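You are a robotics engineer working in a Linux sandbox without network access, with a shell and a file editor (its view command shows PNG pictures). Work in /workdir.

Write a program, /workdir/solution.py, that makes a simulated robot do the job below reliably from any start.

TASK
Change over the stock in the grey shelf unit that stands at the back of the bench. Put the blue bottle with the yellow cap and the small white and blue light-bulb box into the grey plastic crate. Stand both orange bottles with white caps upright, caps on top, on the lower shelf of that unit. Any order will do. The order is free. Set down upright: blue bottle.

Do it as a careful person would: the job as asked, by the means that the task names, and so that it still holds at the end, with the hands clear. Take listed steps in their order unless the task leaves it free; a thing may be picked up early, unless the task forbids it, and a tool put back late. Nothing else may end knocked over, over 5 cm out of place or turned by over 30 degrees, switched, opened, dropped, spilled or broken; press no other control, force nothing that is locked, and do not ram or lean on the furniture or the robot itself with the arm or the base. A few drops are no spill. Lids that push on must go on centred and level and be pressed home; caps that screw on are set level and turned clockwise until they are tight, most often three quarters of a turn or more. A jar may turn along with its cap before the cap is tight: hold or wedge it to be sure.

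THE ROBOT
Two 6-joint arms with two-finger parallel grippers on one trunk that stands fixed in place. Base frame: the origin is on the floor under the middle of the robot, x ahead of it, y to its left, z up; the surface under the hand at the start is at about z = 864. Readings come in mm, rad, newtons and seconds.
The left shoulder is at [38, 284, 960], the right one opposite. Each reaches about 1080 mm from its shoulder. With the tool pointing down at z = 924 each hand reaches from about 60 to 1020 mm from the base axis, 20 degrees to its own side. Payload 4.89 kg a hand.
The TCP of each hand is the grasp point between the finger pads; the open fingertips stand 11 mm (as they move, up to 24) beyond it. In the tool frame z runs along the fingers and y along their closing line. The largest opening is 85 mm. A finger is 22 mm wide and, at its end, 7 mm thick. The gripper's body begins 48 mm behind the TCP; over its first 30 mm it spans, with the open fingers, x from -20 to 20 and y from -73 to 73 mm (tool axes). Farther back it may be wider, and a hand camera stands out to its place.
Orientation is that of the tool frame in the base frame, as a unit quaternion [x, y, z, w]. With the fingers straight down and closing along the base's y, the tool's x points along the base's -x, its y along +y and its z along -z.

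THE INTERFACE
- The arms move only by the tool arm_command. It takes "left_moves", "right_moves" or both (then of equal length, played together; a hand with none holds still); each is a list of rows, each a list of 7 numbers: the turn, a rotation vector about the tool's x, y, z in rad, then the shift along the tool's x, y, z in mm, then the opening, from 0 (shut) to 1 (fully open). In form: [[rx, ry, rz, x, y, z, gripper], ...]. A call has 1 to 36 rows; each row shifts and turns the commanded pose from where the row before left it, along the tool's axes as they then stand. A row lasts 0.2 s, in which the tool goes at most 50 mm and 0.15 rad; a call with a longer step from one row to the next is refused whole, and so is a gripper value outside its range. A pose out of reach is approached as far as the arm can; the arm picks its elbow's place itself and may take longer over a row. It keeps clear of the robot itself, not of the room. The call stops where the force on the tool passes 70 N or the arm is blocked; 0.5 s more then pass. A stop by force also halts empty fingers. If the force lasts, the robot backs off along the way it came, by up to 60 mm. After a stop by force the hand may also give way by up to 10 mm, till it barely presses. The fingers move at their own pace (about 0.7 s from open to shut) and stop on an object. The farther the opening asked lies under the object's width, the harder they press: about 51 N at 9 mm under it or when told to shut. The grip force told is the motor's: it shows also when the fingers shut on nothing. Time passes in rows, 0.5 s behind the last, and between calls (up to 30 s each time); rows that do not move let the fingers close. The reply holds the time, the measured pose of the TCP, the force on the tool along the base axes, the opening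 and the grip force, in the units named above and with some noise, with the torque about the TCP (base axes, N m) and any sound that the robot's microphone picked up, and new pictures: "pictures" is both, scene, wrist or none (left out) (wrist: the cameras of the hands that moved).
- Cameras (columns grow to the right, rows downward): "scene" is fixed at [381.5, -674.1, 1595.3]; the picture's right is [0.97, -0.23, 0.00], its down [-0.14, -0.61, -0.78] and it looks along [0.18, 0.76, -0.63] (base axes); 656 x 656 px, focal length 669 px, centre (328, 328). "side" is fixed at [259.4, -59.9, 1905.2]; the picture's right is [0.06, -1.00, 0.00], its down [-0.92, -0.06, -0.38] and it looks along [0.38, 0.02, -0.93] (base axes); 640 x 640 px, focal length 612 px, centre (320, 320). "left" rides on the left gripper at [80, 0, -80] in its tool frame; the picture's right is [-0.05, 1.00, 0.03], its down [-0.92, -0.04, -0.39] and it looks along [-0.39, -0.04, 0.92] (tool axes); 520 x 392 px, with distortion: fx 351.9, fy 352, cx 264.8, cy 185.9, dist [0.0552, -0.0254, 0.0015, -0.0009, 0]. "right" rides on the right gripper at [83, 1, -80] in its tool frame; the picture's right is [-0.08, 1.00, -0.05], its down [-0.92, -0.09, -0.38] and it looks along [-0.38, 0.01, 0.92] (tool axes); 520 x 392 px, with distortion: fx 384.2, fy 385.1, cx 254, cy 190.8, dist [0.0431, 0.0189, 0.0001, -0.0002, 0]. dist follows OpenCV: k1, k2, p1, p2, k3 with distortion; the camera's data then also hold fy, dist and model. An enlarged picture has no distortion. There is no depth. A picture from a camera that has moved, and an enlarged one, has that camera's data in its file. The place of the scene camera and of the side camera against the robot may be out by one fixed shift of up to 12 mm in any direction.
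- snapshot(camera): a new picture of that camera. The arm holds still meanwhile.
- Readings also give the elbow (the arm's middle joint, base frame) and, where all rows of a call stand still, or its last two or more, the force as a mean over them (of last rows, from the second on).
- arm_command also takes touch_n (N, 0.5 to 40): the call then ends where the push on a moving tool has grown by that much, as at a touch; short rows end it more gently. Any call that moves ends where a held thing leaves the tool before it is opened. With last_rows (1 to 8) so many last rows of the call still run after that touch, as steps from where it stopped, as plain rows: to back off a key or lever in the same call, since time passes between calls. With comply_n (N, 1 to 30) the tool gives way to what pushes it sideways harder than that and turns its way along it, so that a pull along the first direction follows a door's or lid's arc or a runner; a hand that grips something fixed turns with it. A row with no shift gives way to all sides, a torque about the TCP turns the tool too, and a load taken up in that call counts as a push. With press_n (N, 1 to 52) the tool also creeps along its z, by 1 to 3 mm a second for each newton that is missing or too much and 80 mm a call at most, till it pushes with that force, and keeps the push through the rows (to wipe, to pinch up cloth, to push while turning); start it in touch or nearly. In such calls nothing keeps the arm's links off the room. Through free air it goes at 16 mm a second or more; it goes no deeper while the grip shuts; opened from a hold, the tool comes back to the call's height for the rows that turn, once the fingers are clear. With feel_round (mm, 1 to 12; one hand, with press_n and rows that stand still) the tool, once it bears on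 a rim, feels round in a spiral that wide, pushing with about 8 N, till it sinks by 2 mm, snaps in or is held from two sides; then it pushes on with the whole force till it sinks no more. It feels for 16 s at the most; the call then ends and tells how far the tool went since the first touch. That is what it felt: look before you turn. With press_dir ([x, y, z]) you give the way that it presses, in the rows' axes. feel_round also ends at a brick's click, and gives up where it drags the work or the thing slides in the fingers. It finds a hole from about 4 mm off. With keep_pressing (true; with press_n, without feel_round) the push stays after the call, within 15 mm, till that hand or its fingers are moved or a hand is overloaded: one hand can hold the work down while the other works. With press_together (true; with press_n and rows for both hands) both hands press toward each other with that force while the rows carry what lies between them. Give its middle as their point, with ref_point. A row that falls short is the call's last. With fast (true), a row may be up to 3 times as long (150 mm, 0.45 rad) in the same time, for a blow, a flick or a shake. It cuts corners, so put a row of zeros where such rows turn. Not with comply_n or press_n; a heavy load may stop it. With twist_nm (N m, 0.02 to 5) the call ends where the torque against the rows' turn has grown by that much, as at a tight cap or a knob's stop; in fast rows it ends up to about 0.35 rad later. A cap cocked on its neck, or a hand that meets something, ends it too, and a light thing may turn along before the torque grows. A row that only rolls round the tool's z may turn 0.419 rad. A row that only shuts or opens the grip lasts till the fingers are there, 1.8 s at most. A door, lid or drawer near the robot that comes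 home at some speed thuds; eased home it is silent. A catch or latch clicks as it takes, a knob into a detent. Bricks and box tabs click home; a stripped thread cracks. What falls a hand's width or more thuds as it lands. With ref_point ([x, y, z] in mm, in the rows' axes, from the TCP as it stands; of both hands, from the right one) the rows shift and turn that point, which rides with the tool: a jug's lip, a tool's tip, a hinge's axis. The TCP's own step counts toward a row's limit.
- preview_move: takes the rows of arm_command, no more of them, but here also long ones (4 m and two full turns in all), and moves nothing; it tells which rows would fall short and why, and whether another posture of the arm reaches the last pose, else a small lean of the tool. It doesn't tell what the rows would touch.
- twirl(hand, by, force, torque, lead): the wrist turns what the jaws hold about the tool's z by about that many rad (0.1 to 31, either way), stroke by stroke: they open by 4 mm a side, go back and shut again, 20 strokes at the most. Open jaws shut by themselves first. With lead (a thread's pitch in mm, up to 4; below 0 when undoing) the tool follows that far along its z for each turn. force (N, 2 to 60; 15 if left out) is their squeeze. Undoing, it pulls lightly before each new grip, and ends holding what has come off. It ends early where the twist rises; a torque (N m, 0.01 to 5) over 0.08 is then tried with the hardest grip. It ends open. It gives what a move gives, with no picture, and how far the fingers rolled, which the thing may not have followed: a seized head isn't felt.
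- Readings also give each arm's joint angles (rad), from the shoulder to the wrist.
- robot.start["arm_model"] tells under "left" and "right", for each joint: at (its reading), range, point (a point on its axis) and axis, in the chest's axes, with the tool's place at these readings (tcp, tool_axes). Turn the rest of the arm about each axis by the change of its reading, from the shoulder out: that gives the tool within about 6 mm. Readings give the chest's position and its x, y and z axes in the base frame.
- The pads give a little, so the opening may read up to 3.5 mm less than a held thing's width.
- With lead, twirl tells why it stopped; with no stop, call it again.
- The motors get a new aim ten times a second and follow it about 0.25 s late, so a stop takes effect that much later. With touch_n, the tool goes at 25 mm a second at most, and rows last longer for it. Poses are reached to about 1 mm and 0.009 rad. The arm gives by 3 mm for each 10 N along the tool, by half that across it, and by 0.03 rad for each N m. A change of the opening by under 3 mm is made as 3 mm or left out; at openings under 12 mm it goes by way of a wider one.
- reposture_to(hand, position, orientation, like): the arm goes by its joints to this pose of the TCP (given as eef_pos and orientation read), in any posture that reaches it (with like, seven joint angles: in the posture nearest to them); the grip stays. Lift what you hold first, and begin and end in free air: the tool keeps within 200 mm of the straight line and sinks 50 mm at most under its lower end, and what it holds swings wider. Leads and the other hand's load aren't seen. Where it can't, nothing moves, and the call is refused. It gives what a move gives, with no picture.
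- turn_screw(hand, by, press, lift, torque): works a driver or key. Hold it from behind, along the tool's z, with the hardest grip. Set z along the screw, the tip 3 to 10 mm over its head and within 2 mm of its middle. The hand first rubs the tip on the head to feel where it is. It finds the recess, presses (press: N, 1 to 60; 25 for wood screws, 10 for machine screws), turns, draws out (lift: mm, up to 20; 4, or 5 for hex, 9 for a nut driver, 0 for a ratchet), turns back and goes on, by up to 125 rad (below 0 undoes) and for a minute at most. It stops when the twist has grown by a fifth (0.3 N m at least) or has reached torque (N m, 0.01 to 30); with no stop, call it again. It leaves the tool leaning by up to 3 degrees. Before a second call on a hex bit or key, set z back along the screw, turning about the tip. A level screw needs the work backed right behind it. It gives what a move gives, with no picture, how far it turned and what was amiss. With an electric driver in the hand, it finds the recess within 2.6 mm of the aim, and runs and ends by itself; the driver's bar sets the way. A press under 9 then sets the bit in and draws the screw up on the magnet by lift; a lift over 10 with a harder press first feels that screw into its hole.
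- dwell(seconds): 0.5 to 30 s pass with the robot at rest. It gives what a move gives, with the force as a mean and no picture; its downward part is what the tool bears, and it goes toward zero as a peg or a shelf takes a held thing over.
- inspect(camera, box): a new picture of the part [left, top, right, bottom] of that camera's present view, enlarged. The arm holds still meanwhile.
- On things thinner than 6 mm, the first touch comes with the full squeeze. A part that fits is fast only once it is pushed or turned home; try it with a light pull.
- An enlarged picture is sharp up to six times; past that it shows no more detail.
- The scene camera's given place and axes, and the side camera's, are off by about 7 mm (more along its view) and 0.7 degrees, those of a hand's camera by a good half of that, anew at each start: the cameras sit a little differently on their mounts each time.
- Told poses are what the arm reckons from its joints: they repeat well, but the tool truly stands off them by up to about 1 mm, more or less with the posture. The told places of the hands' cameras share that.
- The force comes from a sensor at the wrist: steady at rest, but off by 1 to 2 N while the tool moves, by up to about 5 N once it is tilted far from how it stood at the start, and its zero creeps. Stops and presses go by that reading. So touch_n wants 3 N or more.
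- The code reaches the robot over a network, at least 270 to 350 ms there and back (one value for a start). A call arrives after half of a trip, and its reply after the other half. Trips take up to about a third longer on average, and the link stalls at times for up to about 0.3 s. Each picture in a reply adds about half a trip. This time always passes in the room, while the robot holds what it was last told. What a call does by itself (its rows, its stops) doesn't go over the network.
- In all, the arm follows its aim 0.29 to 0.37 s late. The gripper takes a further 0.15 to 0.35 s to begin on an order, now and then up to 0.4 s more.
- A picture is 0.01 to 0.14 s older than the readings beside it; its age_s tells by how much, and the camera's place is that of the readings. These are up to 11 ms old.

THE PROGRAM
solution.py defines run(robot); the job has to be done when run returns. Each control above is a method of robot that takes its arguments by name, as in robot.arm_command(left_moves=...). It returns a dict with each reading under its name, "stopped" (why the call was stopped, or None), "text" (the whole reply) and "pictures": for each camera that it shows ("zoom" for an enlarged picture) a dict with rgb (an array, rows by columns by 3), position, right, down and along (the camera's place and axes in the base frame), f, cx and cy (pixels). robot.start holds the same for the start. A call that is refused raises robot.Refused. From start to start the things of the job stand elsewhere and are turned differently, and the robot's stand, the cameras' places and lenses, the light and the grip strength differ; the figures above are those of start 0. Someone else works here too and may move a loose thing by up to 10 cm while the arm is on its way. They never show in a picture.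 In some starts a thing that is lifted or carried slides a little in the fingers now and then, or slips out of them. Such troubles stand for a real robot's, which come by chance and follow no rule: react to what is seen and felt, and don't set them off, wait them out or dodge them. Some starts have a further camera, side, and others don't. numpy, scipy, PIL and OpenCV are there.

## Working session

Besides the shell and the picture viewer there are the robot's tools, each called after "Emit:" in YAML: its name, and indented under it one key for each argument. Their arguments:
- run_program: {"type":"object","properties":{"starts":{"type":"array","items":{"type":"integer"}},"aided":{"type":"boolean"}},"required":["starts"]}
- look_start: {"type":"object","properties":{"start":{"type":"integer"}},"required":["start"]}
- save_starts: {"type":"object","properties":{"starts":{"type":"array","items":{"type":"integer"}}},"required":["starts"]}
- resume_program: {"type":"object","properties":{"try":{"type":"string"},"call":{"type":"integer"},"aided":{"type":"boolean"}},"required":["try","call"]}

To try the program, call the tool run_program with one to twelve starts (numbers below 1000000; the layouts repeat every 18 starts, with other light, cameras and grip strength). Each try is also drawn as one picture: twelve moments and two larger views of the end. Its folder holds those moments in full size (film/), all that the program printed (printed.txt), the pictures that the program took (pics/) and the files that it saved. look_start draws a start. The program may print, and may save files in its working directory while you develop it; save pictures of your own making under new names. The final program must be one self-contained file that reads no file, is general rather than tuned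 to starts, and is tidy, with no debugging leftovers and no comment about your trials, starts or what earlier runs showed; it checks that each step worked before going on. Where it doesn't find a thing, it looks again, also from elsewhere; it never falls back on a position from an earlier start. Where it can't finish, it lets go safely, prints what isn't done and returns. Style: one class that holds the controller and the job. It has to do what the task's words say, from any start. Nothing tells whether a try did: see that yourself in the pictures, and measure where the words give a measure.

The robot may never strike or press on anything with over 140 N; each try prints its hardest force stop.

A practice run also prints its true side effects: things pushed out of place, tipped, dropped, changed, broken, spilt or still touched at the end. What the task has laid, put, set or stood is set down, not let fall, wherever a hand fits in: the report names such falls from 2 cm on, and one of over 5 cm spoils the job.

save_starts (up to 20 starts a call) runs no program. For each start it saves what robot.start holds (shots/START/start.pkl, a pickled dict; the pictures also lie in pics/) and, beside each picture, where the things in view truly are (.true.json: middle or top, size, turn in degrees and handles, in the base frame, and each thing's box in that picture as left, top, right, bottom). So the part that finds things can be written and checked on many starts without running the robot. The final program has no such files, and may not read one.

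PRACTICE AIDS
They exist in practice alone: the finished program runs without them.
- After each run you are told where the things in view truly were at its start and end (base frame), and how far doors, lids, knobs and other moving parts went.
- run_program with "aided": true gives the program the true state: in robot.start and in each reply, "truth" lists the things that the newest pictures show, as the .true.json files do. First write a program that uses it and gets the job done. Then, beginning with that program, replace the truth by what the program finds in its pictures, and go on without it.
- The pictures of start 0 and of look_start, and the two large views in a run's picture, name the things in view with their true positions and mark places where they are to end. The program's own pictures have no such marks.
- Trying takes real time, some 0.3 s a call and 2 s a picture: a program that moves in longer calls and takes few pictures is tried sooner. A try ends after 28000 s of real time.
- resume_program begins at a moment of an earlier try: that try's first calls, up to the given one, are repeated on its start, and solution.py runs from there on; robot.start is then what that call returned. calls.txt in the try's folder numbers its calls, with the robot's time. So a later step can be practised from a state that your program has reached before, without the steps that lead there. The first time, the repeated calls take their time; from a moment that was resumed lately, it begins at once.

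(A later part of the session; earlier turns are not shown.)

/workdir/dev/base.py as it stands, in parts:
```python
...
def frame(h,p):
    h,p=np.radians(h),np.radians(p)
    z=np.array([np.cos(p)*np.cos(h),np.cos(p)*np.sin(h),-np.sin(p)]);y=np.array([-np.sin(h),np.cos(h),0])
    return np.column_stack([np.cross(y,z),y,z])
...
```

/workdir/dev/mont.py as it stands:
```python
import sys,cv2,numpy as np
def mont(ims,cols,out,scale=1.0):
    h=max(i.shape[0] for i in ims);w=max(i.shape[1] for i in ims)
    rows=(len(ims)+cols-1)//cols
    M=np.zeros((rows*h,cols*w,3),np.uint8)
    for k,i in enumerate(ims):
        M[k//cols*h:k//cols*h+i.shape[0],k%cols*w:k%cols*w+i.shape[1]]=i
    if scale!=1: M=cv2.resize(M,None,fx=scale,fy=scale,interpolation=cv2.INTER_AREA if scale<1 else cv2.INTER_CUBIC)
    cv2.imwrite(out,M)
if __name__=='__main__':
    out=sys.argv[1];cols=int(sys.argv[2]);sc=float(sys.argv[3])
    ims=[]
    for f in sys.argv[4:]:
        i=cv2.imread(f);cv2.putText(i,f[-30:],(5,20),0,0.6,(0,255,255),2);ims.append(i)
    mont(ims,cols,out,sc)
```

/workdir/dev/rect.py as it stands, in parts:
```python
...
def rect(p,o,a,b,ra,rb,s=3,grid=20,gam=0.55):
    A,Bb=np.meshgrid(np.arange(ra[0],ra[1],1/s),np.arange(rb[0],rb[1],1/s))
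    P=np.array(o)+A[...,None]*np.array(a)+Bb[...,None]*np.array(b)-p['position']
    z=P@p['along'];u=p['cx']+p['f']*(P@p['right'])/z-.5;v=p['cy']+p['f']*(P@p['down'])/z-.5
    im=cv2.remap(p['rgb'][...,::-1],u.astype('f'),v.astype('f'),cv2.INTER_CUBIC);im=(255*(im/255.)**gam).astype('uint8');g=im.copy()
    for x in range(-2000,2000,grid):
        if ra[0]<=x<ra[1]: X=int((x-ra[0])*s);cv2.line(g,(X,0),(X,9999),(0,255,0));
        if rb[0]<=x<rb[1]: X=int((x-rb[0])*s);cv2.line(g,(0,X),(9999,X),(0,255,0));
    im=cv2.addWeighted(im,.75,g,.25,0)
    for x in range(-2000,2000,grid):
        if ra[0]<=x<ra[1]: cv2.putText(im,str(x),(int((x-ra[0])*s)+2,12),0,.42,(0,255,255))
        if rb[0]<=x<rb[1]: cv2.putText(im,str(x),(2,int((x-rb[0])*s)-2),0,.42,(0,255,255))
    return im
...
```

View /workdir/pics/m1.png

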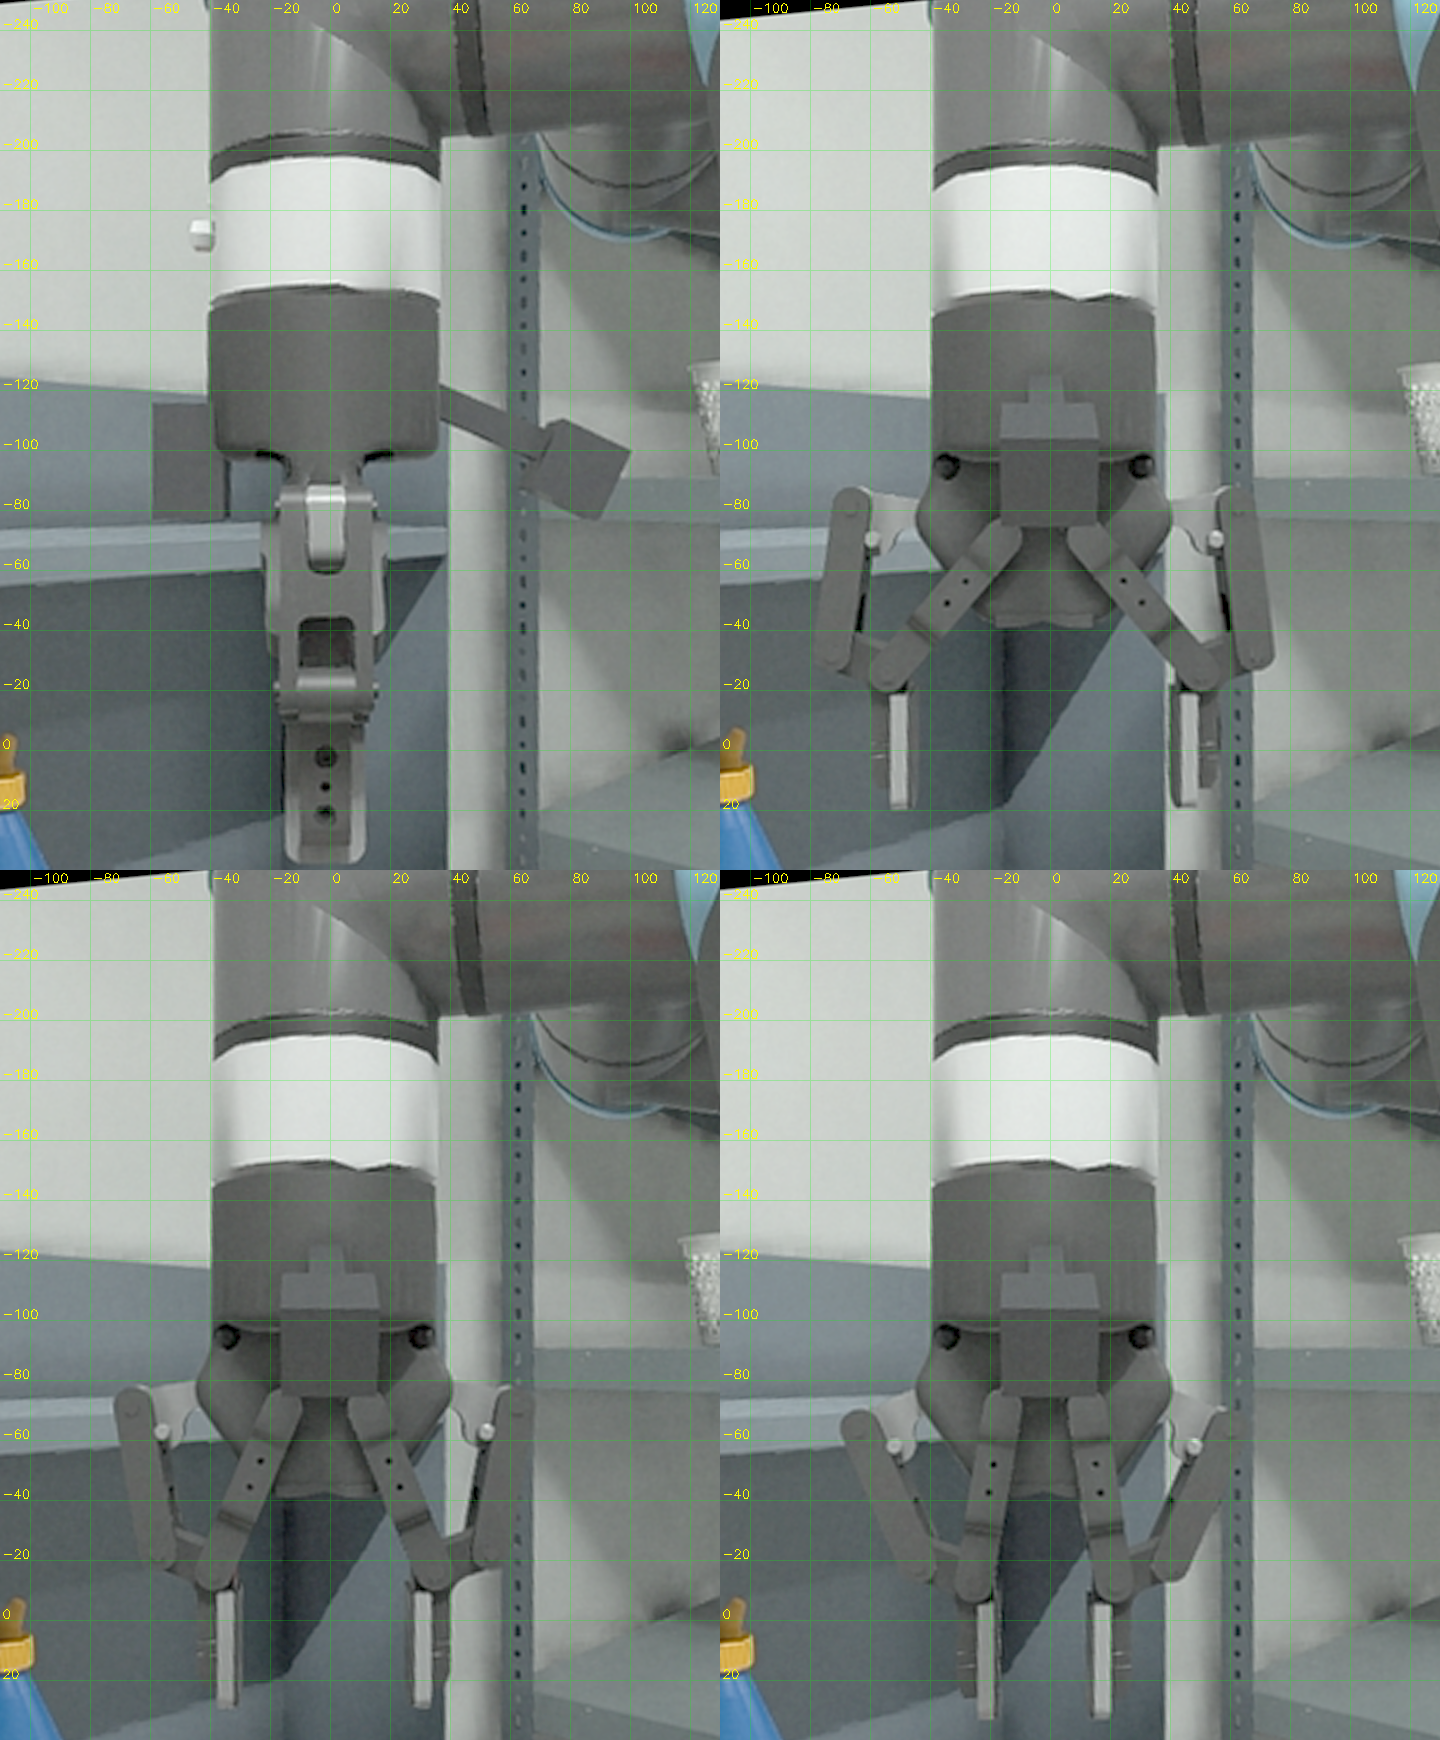

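View /workdir/pics/m2.png

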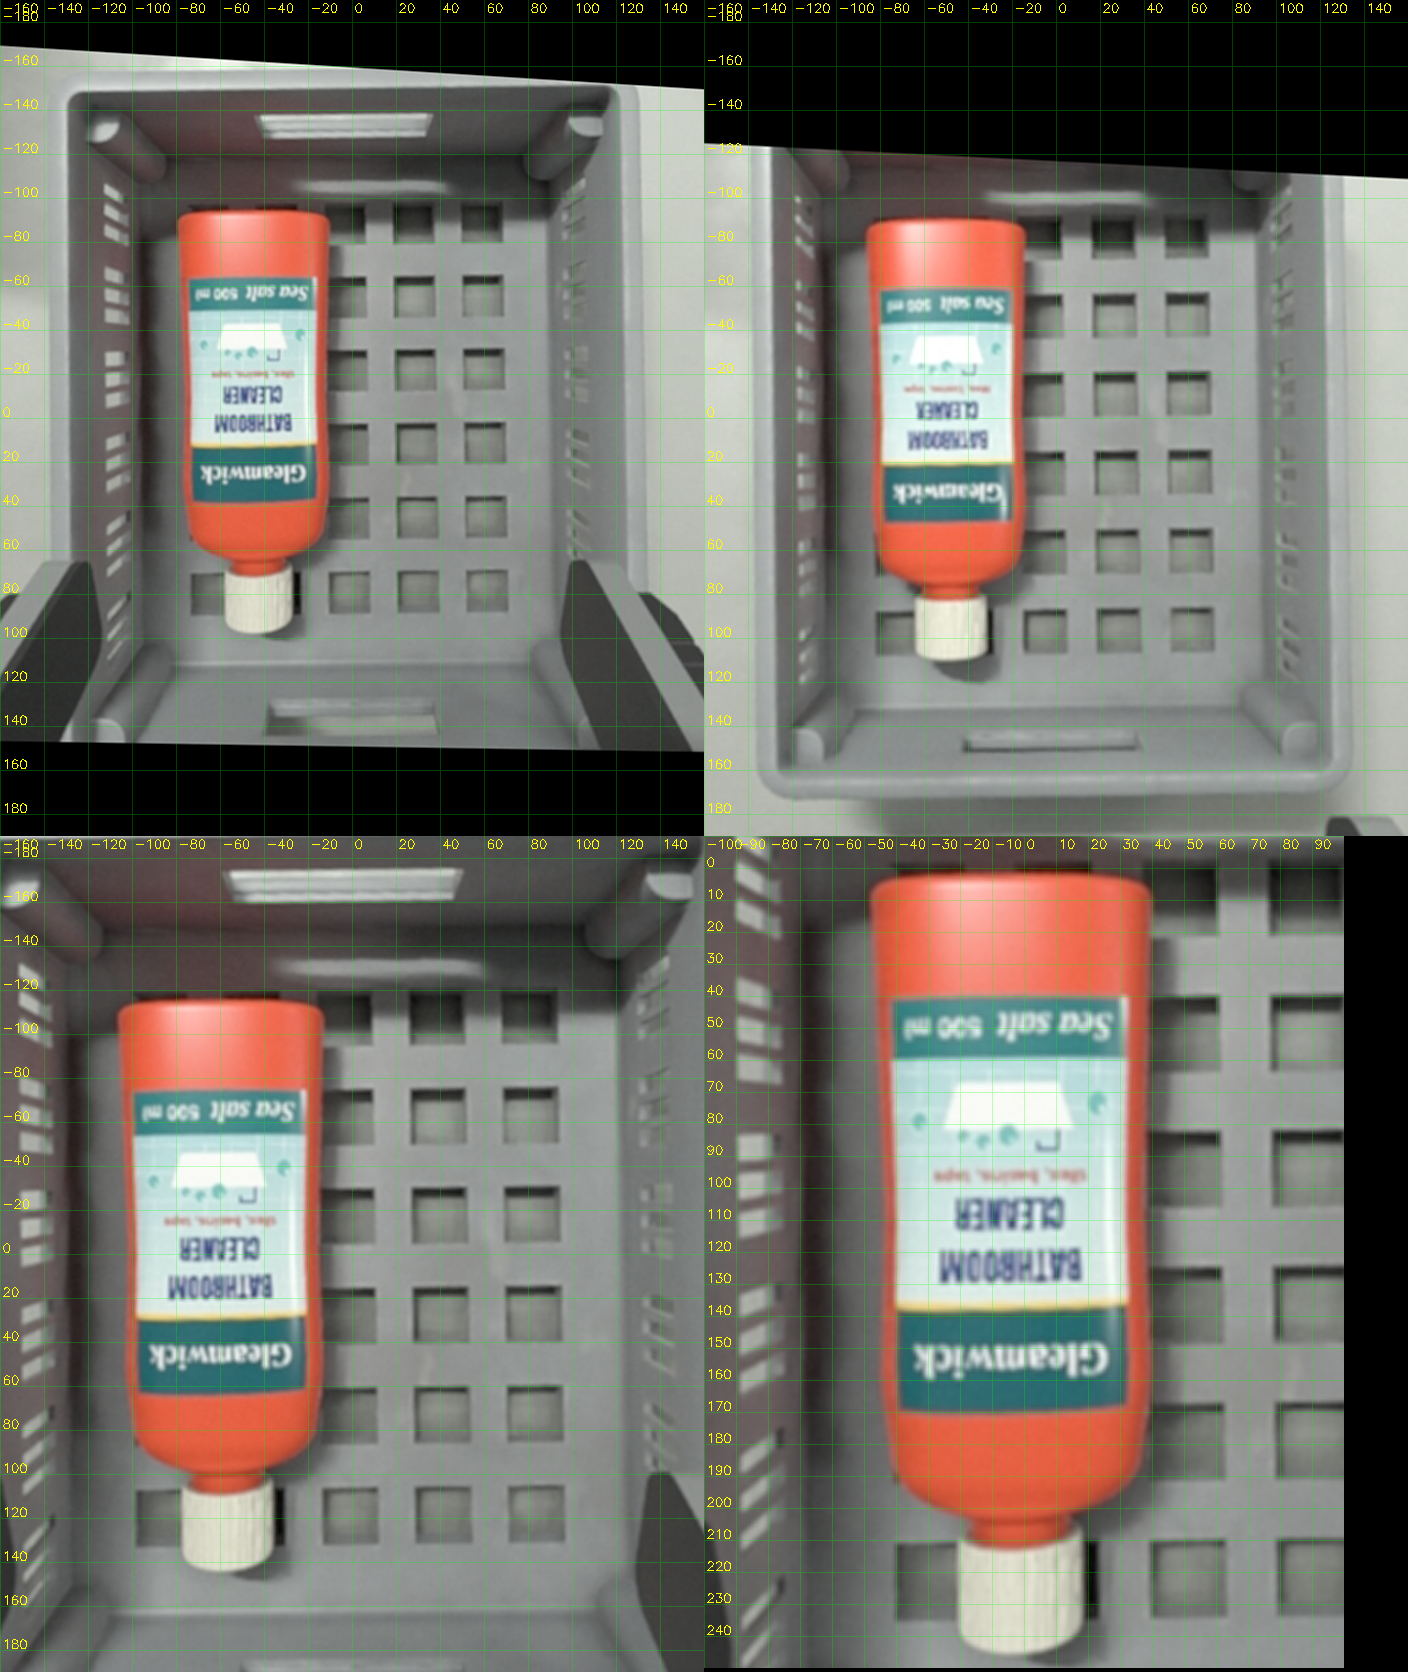

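```bash
mkdir -p /workdir/src; cd /workdir; cat > src/a_head.py <<'E'
"""Change over the stock of a shelf unit with a two-armed robot.

Things are found by fitting their shapes to the pictures, arm moves are planned round
them, and every pick and set-down is checked by sight and by feel.

Lengths are in mm, angles in rad, forces in N. A pose is a 4 x 4 matrix; a thing's own
origin is the middle of its foot. The jaws always close along a level line, so the state
of a hand is (x, y, z, heading, pitch), with the pitch measured down from level.
"""
from itertools import product
from types import SimpleNamespace

import cv2
import numpy as np
from scipy.ndimage import maximum_filter1d
from scipy.spatial.transform import Rotation

DEG = np.pi / 180
UP = np.array([0.0, 0.0, 1.0])
HANDS = ("left", "right")

SHELF_TOP = 70
CRATE_FLOOR = 12

# What is seen at an outline or on a surface, and the mix of red, green and blue that shows it.
ORANGE, BLUE, YELLOW, WHITE, GREY, LABEL = range(6)
CONTRAST = np.array([[1, -.5, -.5], [-1, 0, 1], [1, 0, -1], [.2, .4, .4], [.2, .4, .4], [0, 0, 0]],
                    np.float32)


def unit(vectors):
    return vectors / (np.linalg.norm(vectors, axis=-1, keepdims=True) + 1e-9)


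def wrap(angle):
    return (angle + np.pi) % (2 * np.pi) - np.pi


def grid(*axes):
    """Every combination of the given values, one to a row."""
    return np.stack(np.meshgrid(*axes, indexing="ij"), -1).reshape(-1, len(axes)).astype(float)


def make_pose(place=(0, 0, 0), turn=(0, 0, 0)):
    """Poses from places and rotation vectors."""
    place, turn = np.broadcast_arrays(np.asarray(place, float), np.asarray(turn, float))
    pose = np.zeros(place.shape[:-1] + (4, 4))
    pose[..., :3, :3] = Rotation.from_rotvec(turn.copy()).as_matrix()
    pose[..., :3, 3] = place
    pose[..., 3, 3] = 1
    return pose


def level_pose(rows):
    """Poses from rows of (x, y, z, yaw)."""
    return make_pose(rows[..., :3], rows[..., 3:] * UP)


def turned(pose, vectors):
    return vectors @ np.swapaxes(pose[..., :3, :3], -1, -2)


def placed(pose, points):
    return turned(pose, points) + (pose[..., None, :3, 3] if np.ndim(points) > 1 else pose[..., :3, 3])


def turn_of(pose):
    return Rotation.from_matrix(pose[..., :3, :3]).as_rotvec()


inverse = np.linalg.inv


def outline_rows(first, second, first_normal, second_normal, colour):
    """Rows of two neighbouring surface points with their normals and a colour.

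    An outline runs between the two wherever only one of them faces the camera."""
    parts = np.broadcast_arrays(first, second, first_normal, second_normal)
    colour = np.broadcast_to(colour, parts[0].shape[:-1])[..., None]
    return np.concatenate([*parts, colour], -1).reshape(-1, 13).astype(np.float32)


def along_line(start, end, step):
    count = max(1, round(np.linalg.norm(np.subtract(end, start)) / step))
    return np.linspace(start, end, 2 * count + 1)[1::2]


def creases(lines, step):
    """Outline rows for straight edges that show from every side."""
    rows = []
    for start, end in lines:
        points = along_line(start, end, step)
        way = unit(np.subtract(end, start))
        one = unit(np.cross(way, [1, 2, 3]))
        other = np.cross(way, one)
        rows += [outline_rows(points, points, one, other, GREY),
                 outline_rows(points, points, other, -one, GREY)]
    return np.vstack(rows)


def cuboid(low, high, colour, step):
    """Outline rows and surface rows (point, normal times area, colour) of a block."""
    middle, half = np.add(low, high) / 2, np.diag(np.subtract(high, low) / 2)
    outline, surface = [], []
    for axis, sign in product(range(3), (1, -1)):
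        out, across, way = sign * half[axis], half[axis - 1], half[axis - 2]
        for side in (across, -across):
            points = middle + out + side + along_line(-way, way, step)
            outline.append(outline_rows(points, points, unit(out), unit(side), colour))
        area = np.linalg.norm(across) * np.linalg.norm(way) / 4
        surface += [[*middle + out + a * across + b * way, *unit(out) * area, colour]
                    for a, b in product((-.8, -.27, .27, .8), repeat=2)]
    return np.vstack(outline), np.array(surface, np.float32)


def bottle(sections, label):
    """Outline and surface rows of a bottle.

    Sections are (z, half width, half thickness, squareness, colour); the label on both
    flat faces is (half width, lowest z, highest z)."""
    sections = np.array(sections, float)
    rings = [np.linspace(a, b, int(np.linalg.norm(b[:2] - a[:2]) // 8) + 1, endpoint=False)
             for a, b in zip(sections, sections[1:])]
    colour = np.concatenate([[ring[0, 4]] * len(ring) for ring in rings])
    z, wide, thick, power = np.vstack(rings).T[:4, :, None]
    angle = np.arange(40) * np.pi / 20
    cos, sin = np.cos(angle), np.sin(angle)
    radius = (abs(cos) ** power + abs(sin) ** power) ** (-1 / power)
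    points = np.stack([wide * radius * cos, thick * radius * sin, z + 0 * cos], -1)
    around = (np.roll(points, -1, 1) - np.roll(points, 1, 1)) / 2
    rises = unit(np.diff(points, axis=0))
    normals = unit(np.cross(around, np.vstack([rises[:1], rises]) + np.vstack([rises, rises[-1:]])))
    areas = np.linalg.norm(np.cross(around, np.gradient(points, axis=0)), axis=-1, keepdims=True)
    colour = np.where((abs(points[..., 0]) < label[0]) & (z > label[1]) & (z < label[2]),
                      LABEL, colour[:, None])
    outline = np.vstack([
        outline_rows(points, np.roll(points, 1, 1), normals, np.roll(normals, 1, 1), colour),
        outline_rows(points[:-1], points[1:], normals[:-1], normals[1:], colour[:-1])[::2]])
    surface = np.dstack([points, 3 * normals * areas, colour]).reshape(-1, 7)[::3]
    return outline[outline[:, 12] != LABEL], surface.astype(np.float32)


E
cat > src/b_shapes.py <<'E'
def shelf_outline():
    """The shelf unit; x points into it, and the origin is on the bench under its middle."""
    lines = [((-85, -295, z), (-85, 295, z)) for z in (55, 70, 385, 400)]
    lines += [((85, -295, z), (85, 295, z)) for z in (70, 400, 500)]
    for y in (-301, 301):
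        lines += [((-86, y, 10), (-86, y, 500)), ((-86, y, 500), (86, y, 500)),
                  ((86, y, 70), (86, y, 500))]
    return creases(lines, 25)


def crate_outline():
    lines = []
    for sign, (x, y) in product((1, -1), [(155, 125)]):
        lines += [((sign * x, 15 - y, 110), (sign * x, y - 15, 110)),
                  ((15 - x, sign * y, 110), (x - 15, sign * y, 110))]
    rim = cuboid((-165, -135, 96), (165, 135, 110), GREY, 15)[0]
    return np.vstack([creases(lines, 15), rim[(abs(rim[:, 0]) < 150) | (abs(rim[:, 1]) < 120)]])


def shape(rows, blocks, **facts):
    return SimpleNamespace(outline=rows[0], surface=rows[1], blocks=np.array(blocks, float), **facts)


# Blocks are (lowest corner, highest corner) in the thing's own frame.
SHELF = shape((shelf_outline(), None), [
    [(-85, -300, 55), (85, 300, 70)], [(-85, -300, 385), (85, 300, 400)],
    [(-86, -303, 0), (86, -300, 500)], [(-86, 300, 0), (86, 303, 500)],
    [(85, -303, 0), (88, 303, 500)]])
CRATE = shape((crate_outline(), None), [
    [(-160, -130, 0), (160, 130, CRATE_FLOOR)],
    [(-165, -135, 0), (-154, 135, 110)], [(154, -135, 0), (165, 135, 110)],
    [(-165, -135, 0), (165, -124, 110)], [(-165, 124, 0), (165, 135, 110)]])
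CLEANER = shape(
    bottle([(0, 30, 12, 2.8, ORANGE), (0, 39, 19, 2.8, ORANGE), (4, 43, 22.5, 2.8, ORANGE),
            (25, 42, 22, 2.8, ORANGE), (100, 37.5, 19.5, 2.8, ORANGE), (150, 40, 21, 2.8, ORANGE),
            (175, 38, 21, 2.8, ORANGE), (185, 32, 19, 2.5, ORANGE), (192, 20, 16, 2.2, ORANGE),
            (195, 15, 15, 2, ORANGE), (200, 15, 15, 2, LABEL), (200, 18.5, 18.5, 2, GREY),
            (229, 18.3, 18.3, 2, GREY), (230, 17, 17, 2, GREY), (230, 0, 0, 2, GREY)], (36, 37, 163)),
    [[(-43, -23, 0), (43, 23, 190)], [(-18, -18, 190), (18, 18, 230)]])
GEL = shape(
    bottle([(0, 28, 12, 2.5, BLUE), (0, 37, 20, 2.5, BLUE), (3, 40, 22.5, 2.5, BLUE),
            (115, 40, 22.5, 2.5, BLUE), (170, 13, 13, 2, BLUE), (175, 12, 12, 2, LABEL),
            (175, 15, 15, 2, YELLOW), (192, 15, 15, 2, YELLOW), (193, 14, 14, 2, YELLOW),
            (193, 7, 7, 2, LABEL), (215, 3, 3, 2, LABEL)], (35, 12, 112)),
    [[(-40, -23, 0), (40, 23, 128)], [(-32, -20, 128), (32, 20, 152)], [(-15, -15, 152), (15, 15, 215)]])
BULB = shape(cuboid((-30, -30, 0), (30, 30, 115), WHITE, 10), [[(-30, -30, 0), (30, 30, 115)]])
BATTERIES = shape(cuboid((-47, -26, 0), (47, 26, 40), ORANGE, 10), [[(-48, -26, 0), (48, 26, 40)]])


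E
cat > dev/v0.py <<'E'
class V:
    def __init__(self):
        self.mounts = {c: np.eye(4) for c in ("left", "right", "scene", "side")}
    def make_view(self, camera, picture):
        told = make_pose(picture["position"])
        told[:3, :3] = np.column_stack([picture[axis] for axis in ("right", "down", "along")])
        rgb = picture["rgb"].astype(np.float32)
        robot=np.full(rgb.shape[:2], np.inf, np.float32)
        if camera in HANDS: robot[280:,:160]=1;robot[280:,390:]=1
        return SimpleNamespace(camera=camera, told=inverse(told), focal=picture["f"],
                               centre=np.array([picture["cx"], picture["cy"]], np.float32) - .5,
                               rgb=cv2.GaussianBlur(rgb, (0, 0), .8), robot=robot)
    def into(self, view):
        return self.mounts[view.camera] @ view.told
    @staticmethod
    def pixels(view, points):
        return view.centre + view.focal * points[..., :2] / np.maximum(points[..., 2:], 1)
    def lookup(self, view, points):
        u, v = np.moveaxis(np.rint(self.pixels(view, points)).astype(np.int32), -1, 0)
        height, width = view.robot.shape
        inside = (u > 1) & (u < width - 2) & (v > 1) & (v < height - 2) & (points[..., 2] > 15)
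        u, v = u * inside, v * inside
        return v, u, inside & (view.robot[v, u] > points[..., 2])
    def depth(self, view, rays, things):
        nearest = np.full(len(rays), np.inf)
        for thing in things:
            back = inverse(self.into(view) @ thing.pose)
            slope = 1 / (turned(back, rays).T + 1e-9)
            for low, high in thing.shape.blocks - back[:3, 3]:
                one, other = low[:, None] * slope, high[:, None] * slope
                enter, leave = np.minimum(one, other).max(0), np.maximum(one, other).min(0)
                nearest = np.where((enter < leave) & (enter > 0), np.minimum(nearest, enter), nearest)
        return nearest
    @staticmethod
    def contour(rows, poses):
        eye = -np.einsum("...ji,...j->...i", poses[..., :3, :3], poses[..., :3, 3])
        one = eye @ rows[:, 6:9].T - (rows[:, 0:3] * rows[:, 6:9]).sum(1)
        other = eye @ rows[:, 9:12].T - (rows[:, 3:6] * rows[:, 9:12]).sum(1)
        part = (abs(one) / (abs(one) + abs(other) + 1e-9))[..., None]
        points = placed(poses, rows[:, 0:3] + part * (rows[:, 3:6] - rows[:, 0:3]))
        normals = turned(poses, rows[:, 6:9] + part * (rows[:, 9:12] - rows[:, 6:9]))
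        return points, normals[..., :2], one * other < 0
    def visible(self, thing, view):
        rows = thing.shape.outline
        points, normals, on = self.contour(rows, self.into(view) @ thing.pose)
        on &= self.lookup(view, points)[2]
        hiding = [t for t in self.things if t is not thing or t.shape.surface is None]
        on[on] = self.depth(view, points[on] / points[on, 2:], hiding) > points[on, 2] - 14
        return points[on], unit(normals[on]), rows[on, 12].astype(int)
    def edges(self, thing, view, reach):
        points, normals, colours = self.visible(thing, view)
        if len(points) < 8:
            return None
        scale = view.focal / np.median(points[:, 2])
        span = int(np.clip(reach * scale, 3, 45))
        steps = np.arange(-span - 2, span + 3)
        spots = self.pixels(view, points)[:, None] + steps[:, None] * normals[:, None]
        sideways = (normals[:, ::-1] * [1, -1])[:, None]
        strip = sum(cv2.remap(view.rgb, (spots + shift * sideways).astype(np.float32), None,
                              cv2.INTER_LINEAR, borderMode=cv2.BORDER_REPLICATE) for shift in (-2, 0, 2)) / 3
        fall = -np.gradient(np.einsum("nkc,nc->nk", strip, CONTRAST[colours]), axis=1)
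        fall = np.maximum(fall, -fall * np.select([colours == GREY, colours == WHITE], [1, .3])[:, None])
        before, here, after = fall[:, :-2], fall[:, 1:-1], fall[:, 2:]
        peaks = here / (here + 4) * ((here >= before) & (here > after) & (here > .8))
        exact = steps[1:-1] + np.clip((after - before) / (2 * (2 * here - before - after) + 1e-6), -.5, .5)
        soft = np.max([maximum_filter1d(peaks, 2 * k + 1, axis=1) * np.exp(-(k / (1 + span / 6)) ** 2)
                       for k in range(2 + span // 3)], 0)
        shifts = grid(*[np.linspace(-span, span, 21)] * 2)
        shifts = shifts[np.linalg.norm(shifts, axis=1) <= span]
        index = np.arange(len(points))
        votes = soft[index, np.rint(shifts @ normals.T).astype(int) + span + 1].mean(1)
        shift = shifts[np.argmax(votes * (1 - .15 * (shifts ** 2).sum(1) / span ** 2))]
        weight = peaks * np.exp(-((exact - (normals @ shift)[:, None]) / (1.5 + span / 3)) ** 2)
        best = weight.argmax(1)
        return SimpleNamespace(points=points, normals=normals, offset=exact[index, best],
                               weight=weight[index, best], scale=scale, colours=colours)
    def fit(self, things, views, reaches, cameras=()):
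        size = 6 * (len(things) + len(cameras))
        spread = [t.spread for t in things] + [[.007]*3+[4]*3 if c in HANDS else [.013]*3+[12]*3 for c in cameras]
        prior = np.diag(np.concatenate(spread) ** -2.0)
        total = np.concatenate([np.zeros(6 * len(things))] + [np.r_[turn_of(self.mounts[c]), self.mounts[c][:3, 3]] for c in cameras])
        for reach in reaches:
            slopes, offsets, weights = [], [], []
            for (number, thing), view in product(enumerate(things), views):
                found = self.edges(thing, view, reach)
                if found is None:
                    continue
                x = found.points
                pull = np.c_[found.normals, -(found.normals * x[:, :2]).sum(1) / x[:, 2]] * view.focal / x[:, 2:]
                back = inverse(self.into(view) @ thing.pose)
                slope = np.zeros((len(x), size // 6, 6))
                slope[:, number] = np.c_[np.cross(placed(back, x), turned(back, pull)), turned(back, pull)]
                if view.camera in cameras:
                    slope[:, len(things) + cameras.index(view.camera)] = np.c_[np.cross(x, pull), pull]
                noise = np.hypot(.6, .6 * found.scale)
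                slopes.append(slope.reshape(-1, size) / noise)
                offsets.append(found.offset / noise)
                weights.append(found.weight * min(1, 40 / len(x)))
            slope, offset, weight = np.vstack(slopes), np.concatenate(offsets), np.concatenate(weights)
            trust = weight
            for tolerance in (6, 3, 2, 1.5, 1.5):
                step = np.linalg.solve(slope.T * trust @ slope + prior, slope.T @ (trust * offset) - prior @ total)
                trust = weight / (1 + ((offset - slope @ step) / tolerance) ** 2) ** 2
            total += step
            moves = make_pose(step.reshape(-1, 6)[:, 3:], step.reshape(-1, 6)[:, :3])
            for thing, move in zip(things, moves):
                thing.pose = thing.pose @ move
            for camera, move in zip(cameras, moves[len(things):]):
                self.mounts[camera] = move @ self.mounts[camera]
def draw(S,view,things,s=2,reach=3):
    im=(255*(np.clip(view.rgb[...,::-1],0,255)/255)**.75).astype('uint8');im=cv2.resize(im,None,fx=s,fy=s,interpolation=cv2.INTER_CUBIC)
    for t in things:
        e=S.edges(t,view,reach)
        if e is None: continue
        for p,n,o,w in zip(S.pixels(view,e.points),e.normals,e.offset,e.weight):
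            a=tuple(((p+.5)*s*16-8).astype(int));b=tuple(((p+.5+n*o)*s*16-8).astype(int))
            if w>.05: cv2.line(im,a,b,(0,0,255),1,cv2.LINE_AA,4)
            cv2.circle(im,a,20,(0,255,0) if w>.05 else (255,0,255),-1,cv2.LINE_AA,4)
    return im
E
cat > dev/cal0.py <<'E'
import sys,pickle;sys.path.insert(0,'/workdir/dev')
from mont import mont
for f in ('src/a_head.py','src/b_shapes.py','dev/v0.py'): exec(open('/workdir/'+f).read())
np.set_printoptions(suppress=True,precision=2,linewidth=150)
D=pickle.load(open('/workdir/runs/005_start0/data.pkl','rb'))
S=V();views=[S.make_view(d[0],d[1]) for d in D]
T=lambda sh,p,sp=[.001,.001,.1,30,30,10]:SimpleNamespace(shape=sh,pose=p,spread=sp)
lp=lambda *a:level_pose(np.array([*a[:3],a[3]*DEG]))
shelf=T(SHELF,lp(864,125,864,3));crate=T(CRATE,lp(487,86,864,16));gel=T(GEL,lp(886,128,934,151));bulb=T(BULB,lp(843,-43,934,-17))
o1=T(CLEANER,lp(479,-321,864,-89));o2=T(CLEANER,lp(502,36,899,-74)@make_pose(turn=(-np.pi/2,0,0))@make_pose((0,0,-113)),[.01,.1,.01,30,10,30])
S.things=[shelf,crate,gel,bulb,o1,o2]
use=[views[i] for i in (1,3,7,8,9,12,13,14,15,17,18,19,20,21,22,23,24)]
S.fit([shelf,crate,bulb],use,(25,15,8,5,3,3),['left','right','scene','side'])
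S.fit([gel,o1,o2],use,(8,5,3,3))
for t in S.things: print(t.pose[:3,3],turn_of(t.pose)/DEG)
print(placed(o2.pose,np.array([0,0,215.])))
for c,m in S.mounts.items(): print(c,m[:3,3],turn_of(m)/DEG)
if __name__=='__main__':
    mont([draw(S,views[i],S.things,1.8) for i in (3,15,19,17,8,9)],2,'/workdir/pics/m1.png')
    mont([draw(S,views[i],S.things,1.45 if i in(12,13) else 1.8) for i in (12,13,22,23)],2,'/workdir/pics/m2.png')
E
time python3 dev/cal0.py
```

```text
[869.89 117.7  863.45] [ 0.04 -0.02  2.77]
[488.33  85.34 864.67] [-0.01  0.03 16.33]
[886.95 128.03 935.69] [ -0.04   0.02 150.33]
[844.85 -43.38 935.77] [ -0.01  -0.04 -16.76]
[ 480.27 -322.37  865.46] [ -0.01   0.   -89.05]
[394.63   3.43 899.68] [-76.37  56.71 -57.41]
[600.87  64.17 900.34]
left [-3.42  2.39 -0.33] [-0.4   0.34 -0.35]
right [ -0.48  -4.86 -10.95] [ 0.32 -0.19 -0.07]
scene [ 1.2  -2.54 -2.3 ] [-0.2  -0.54  0.47]
side [-1.01 -3.72 11.78] [0.32 0.12 0.17]
real	0m1.549s
user	0m1.676s
sys	0m0.249s
```

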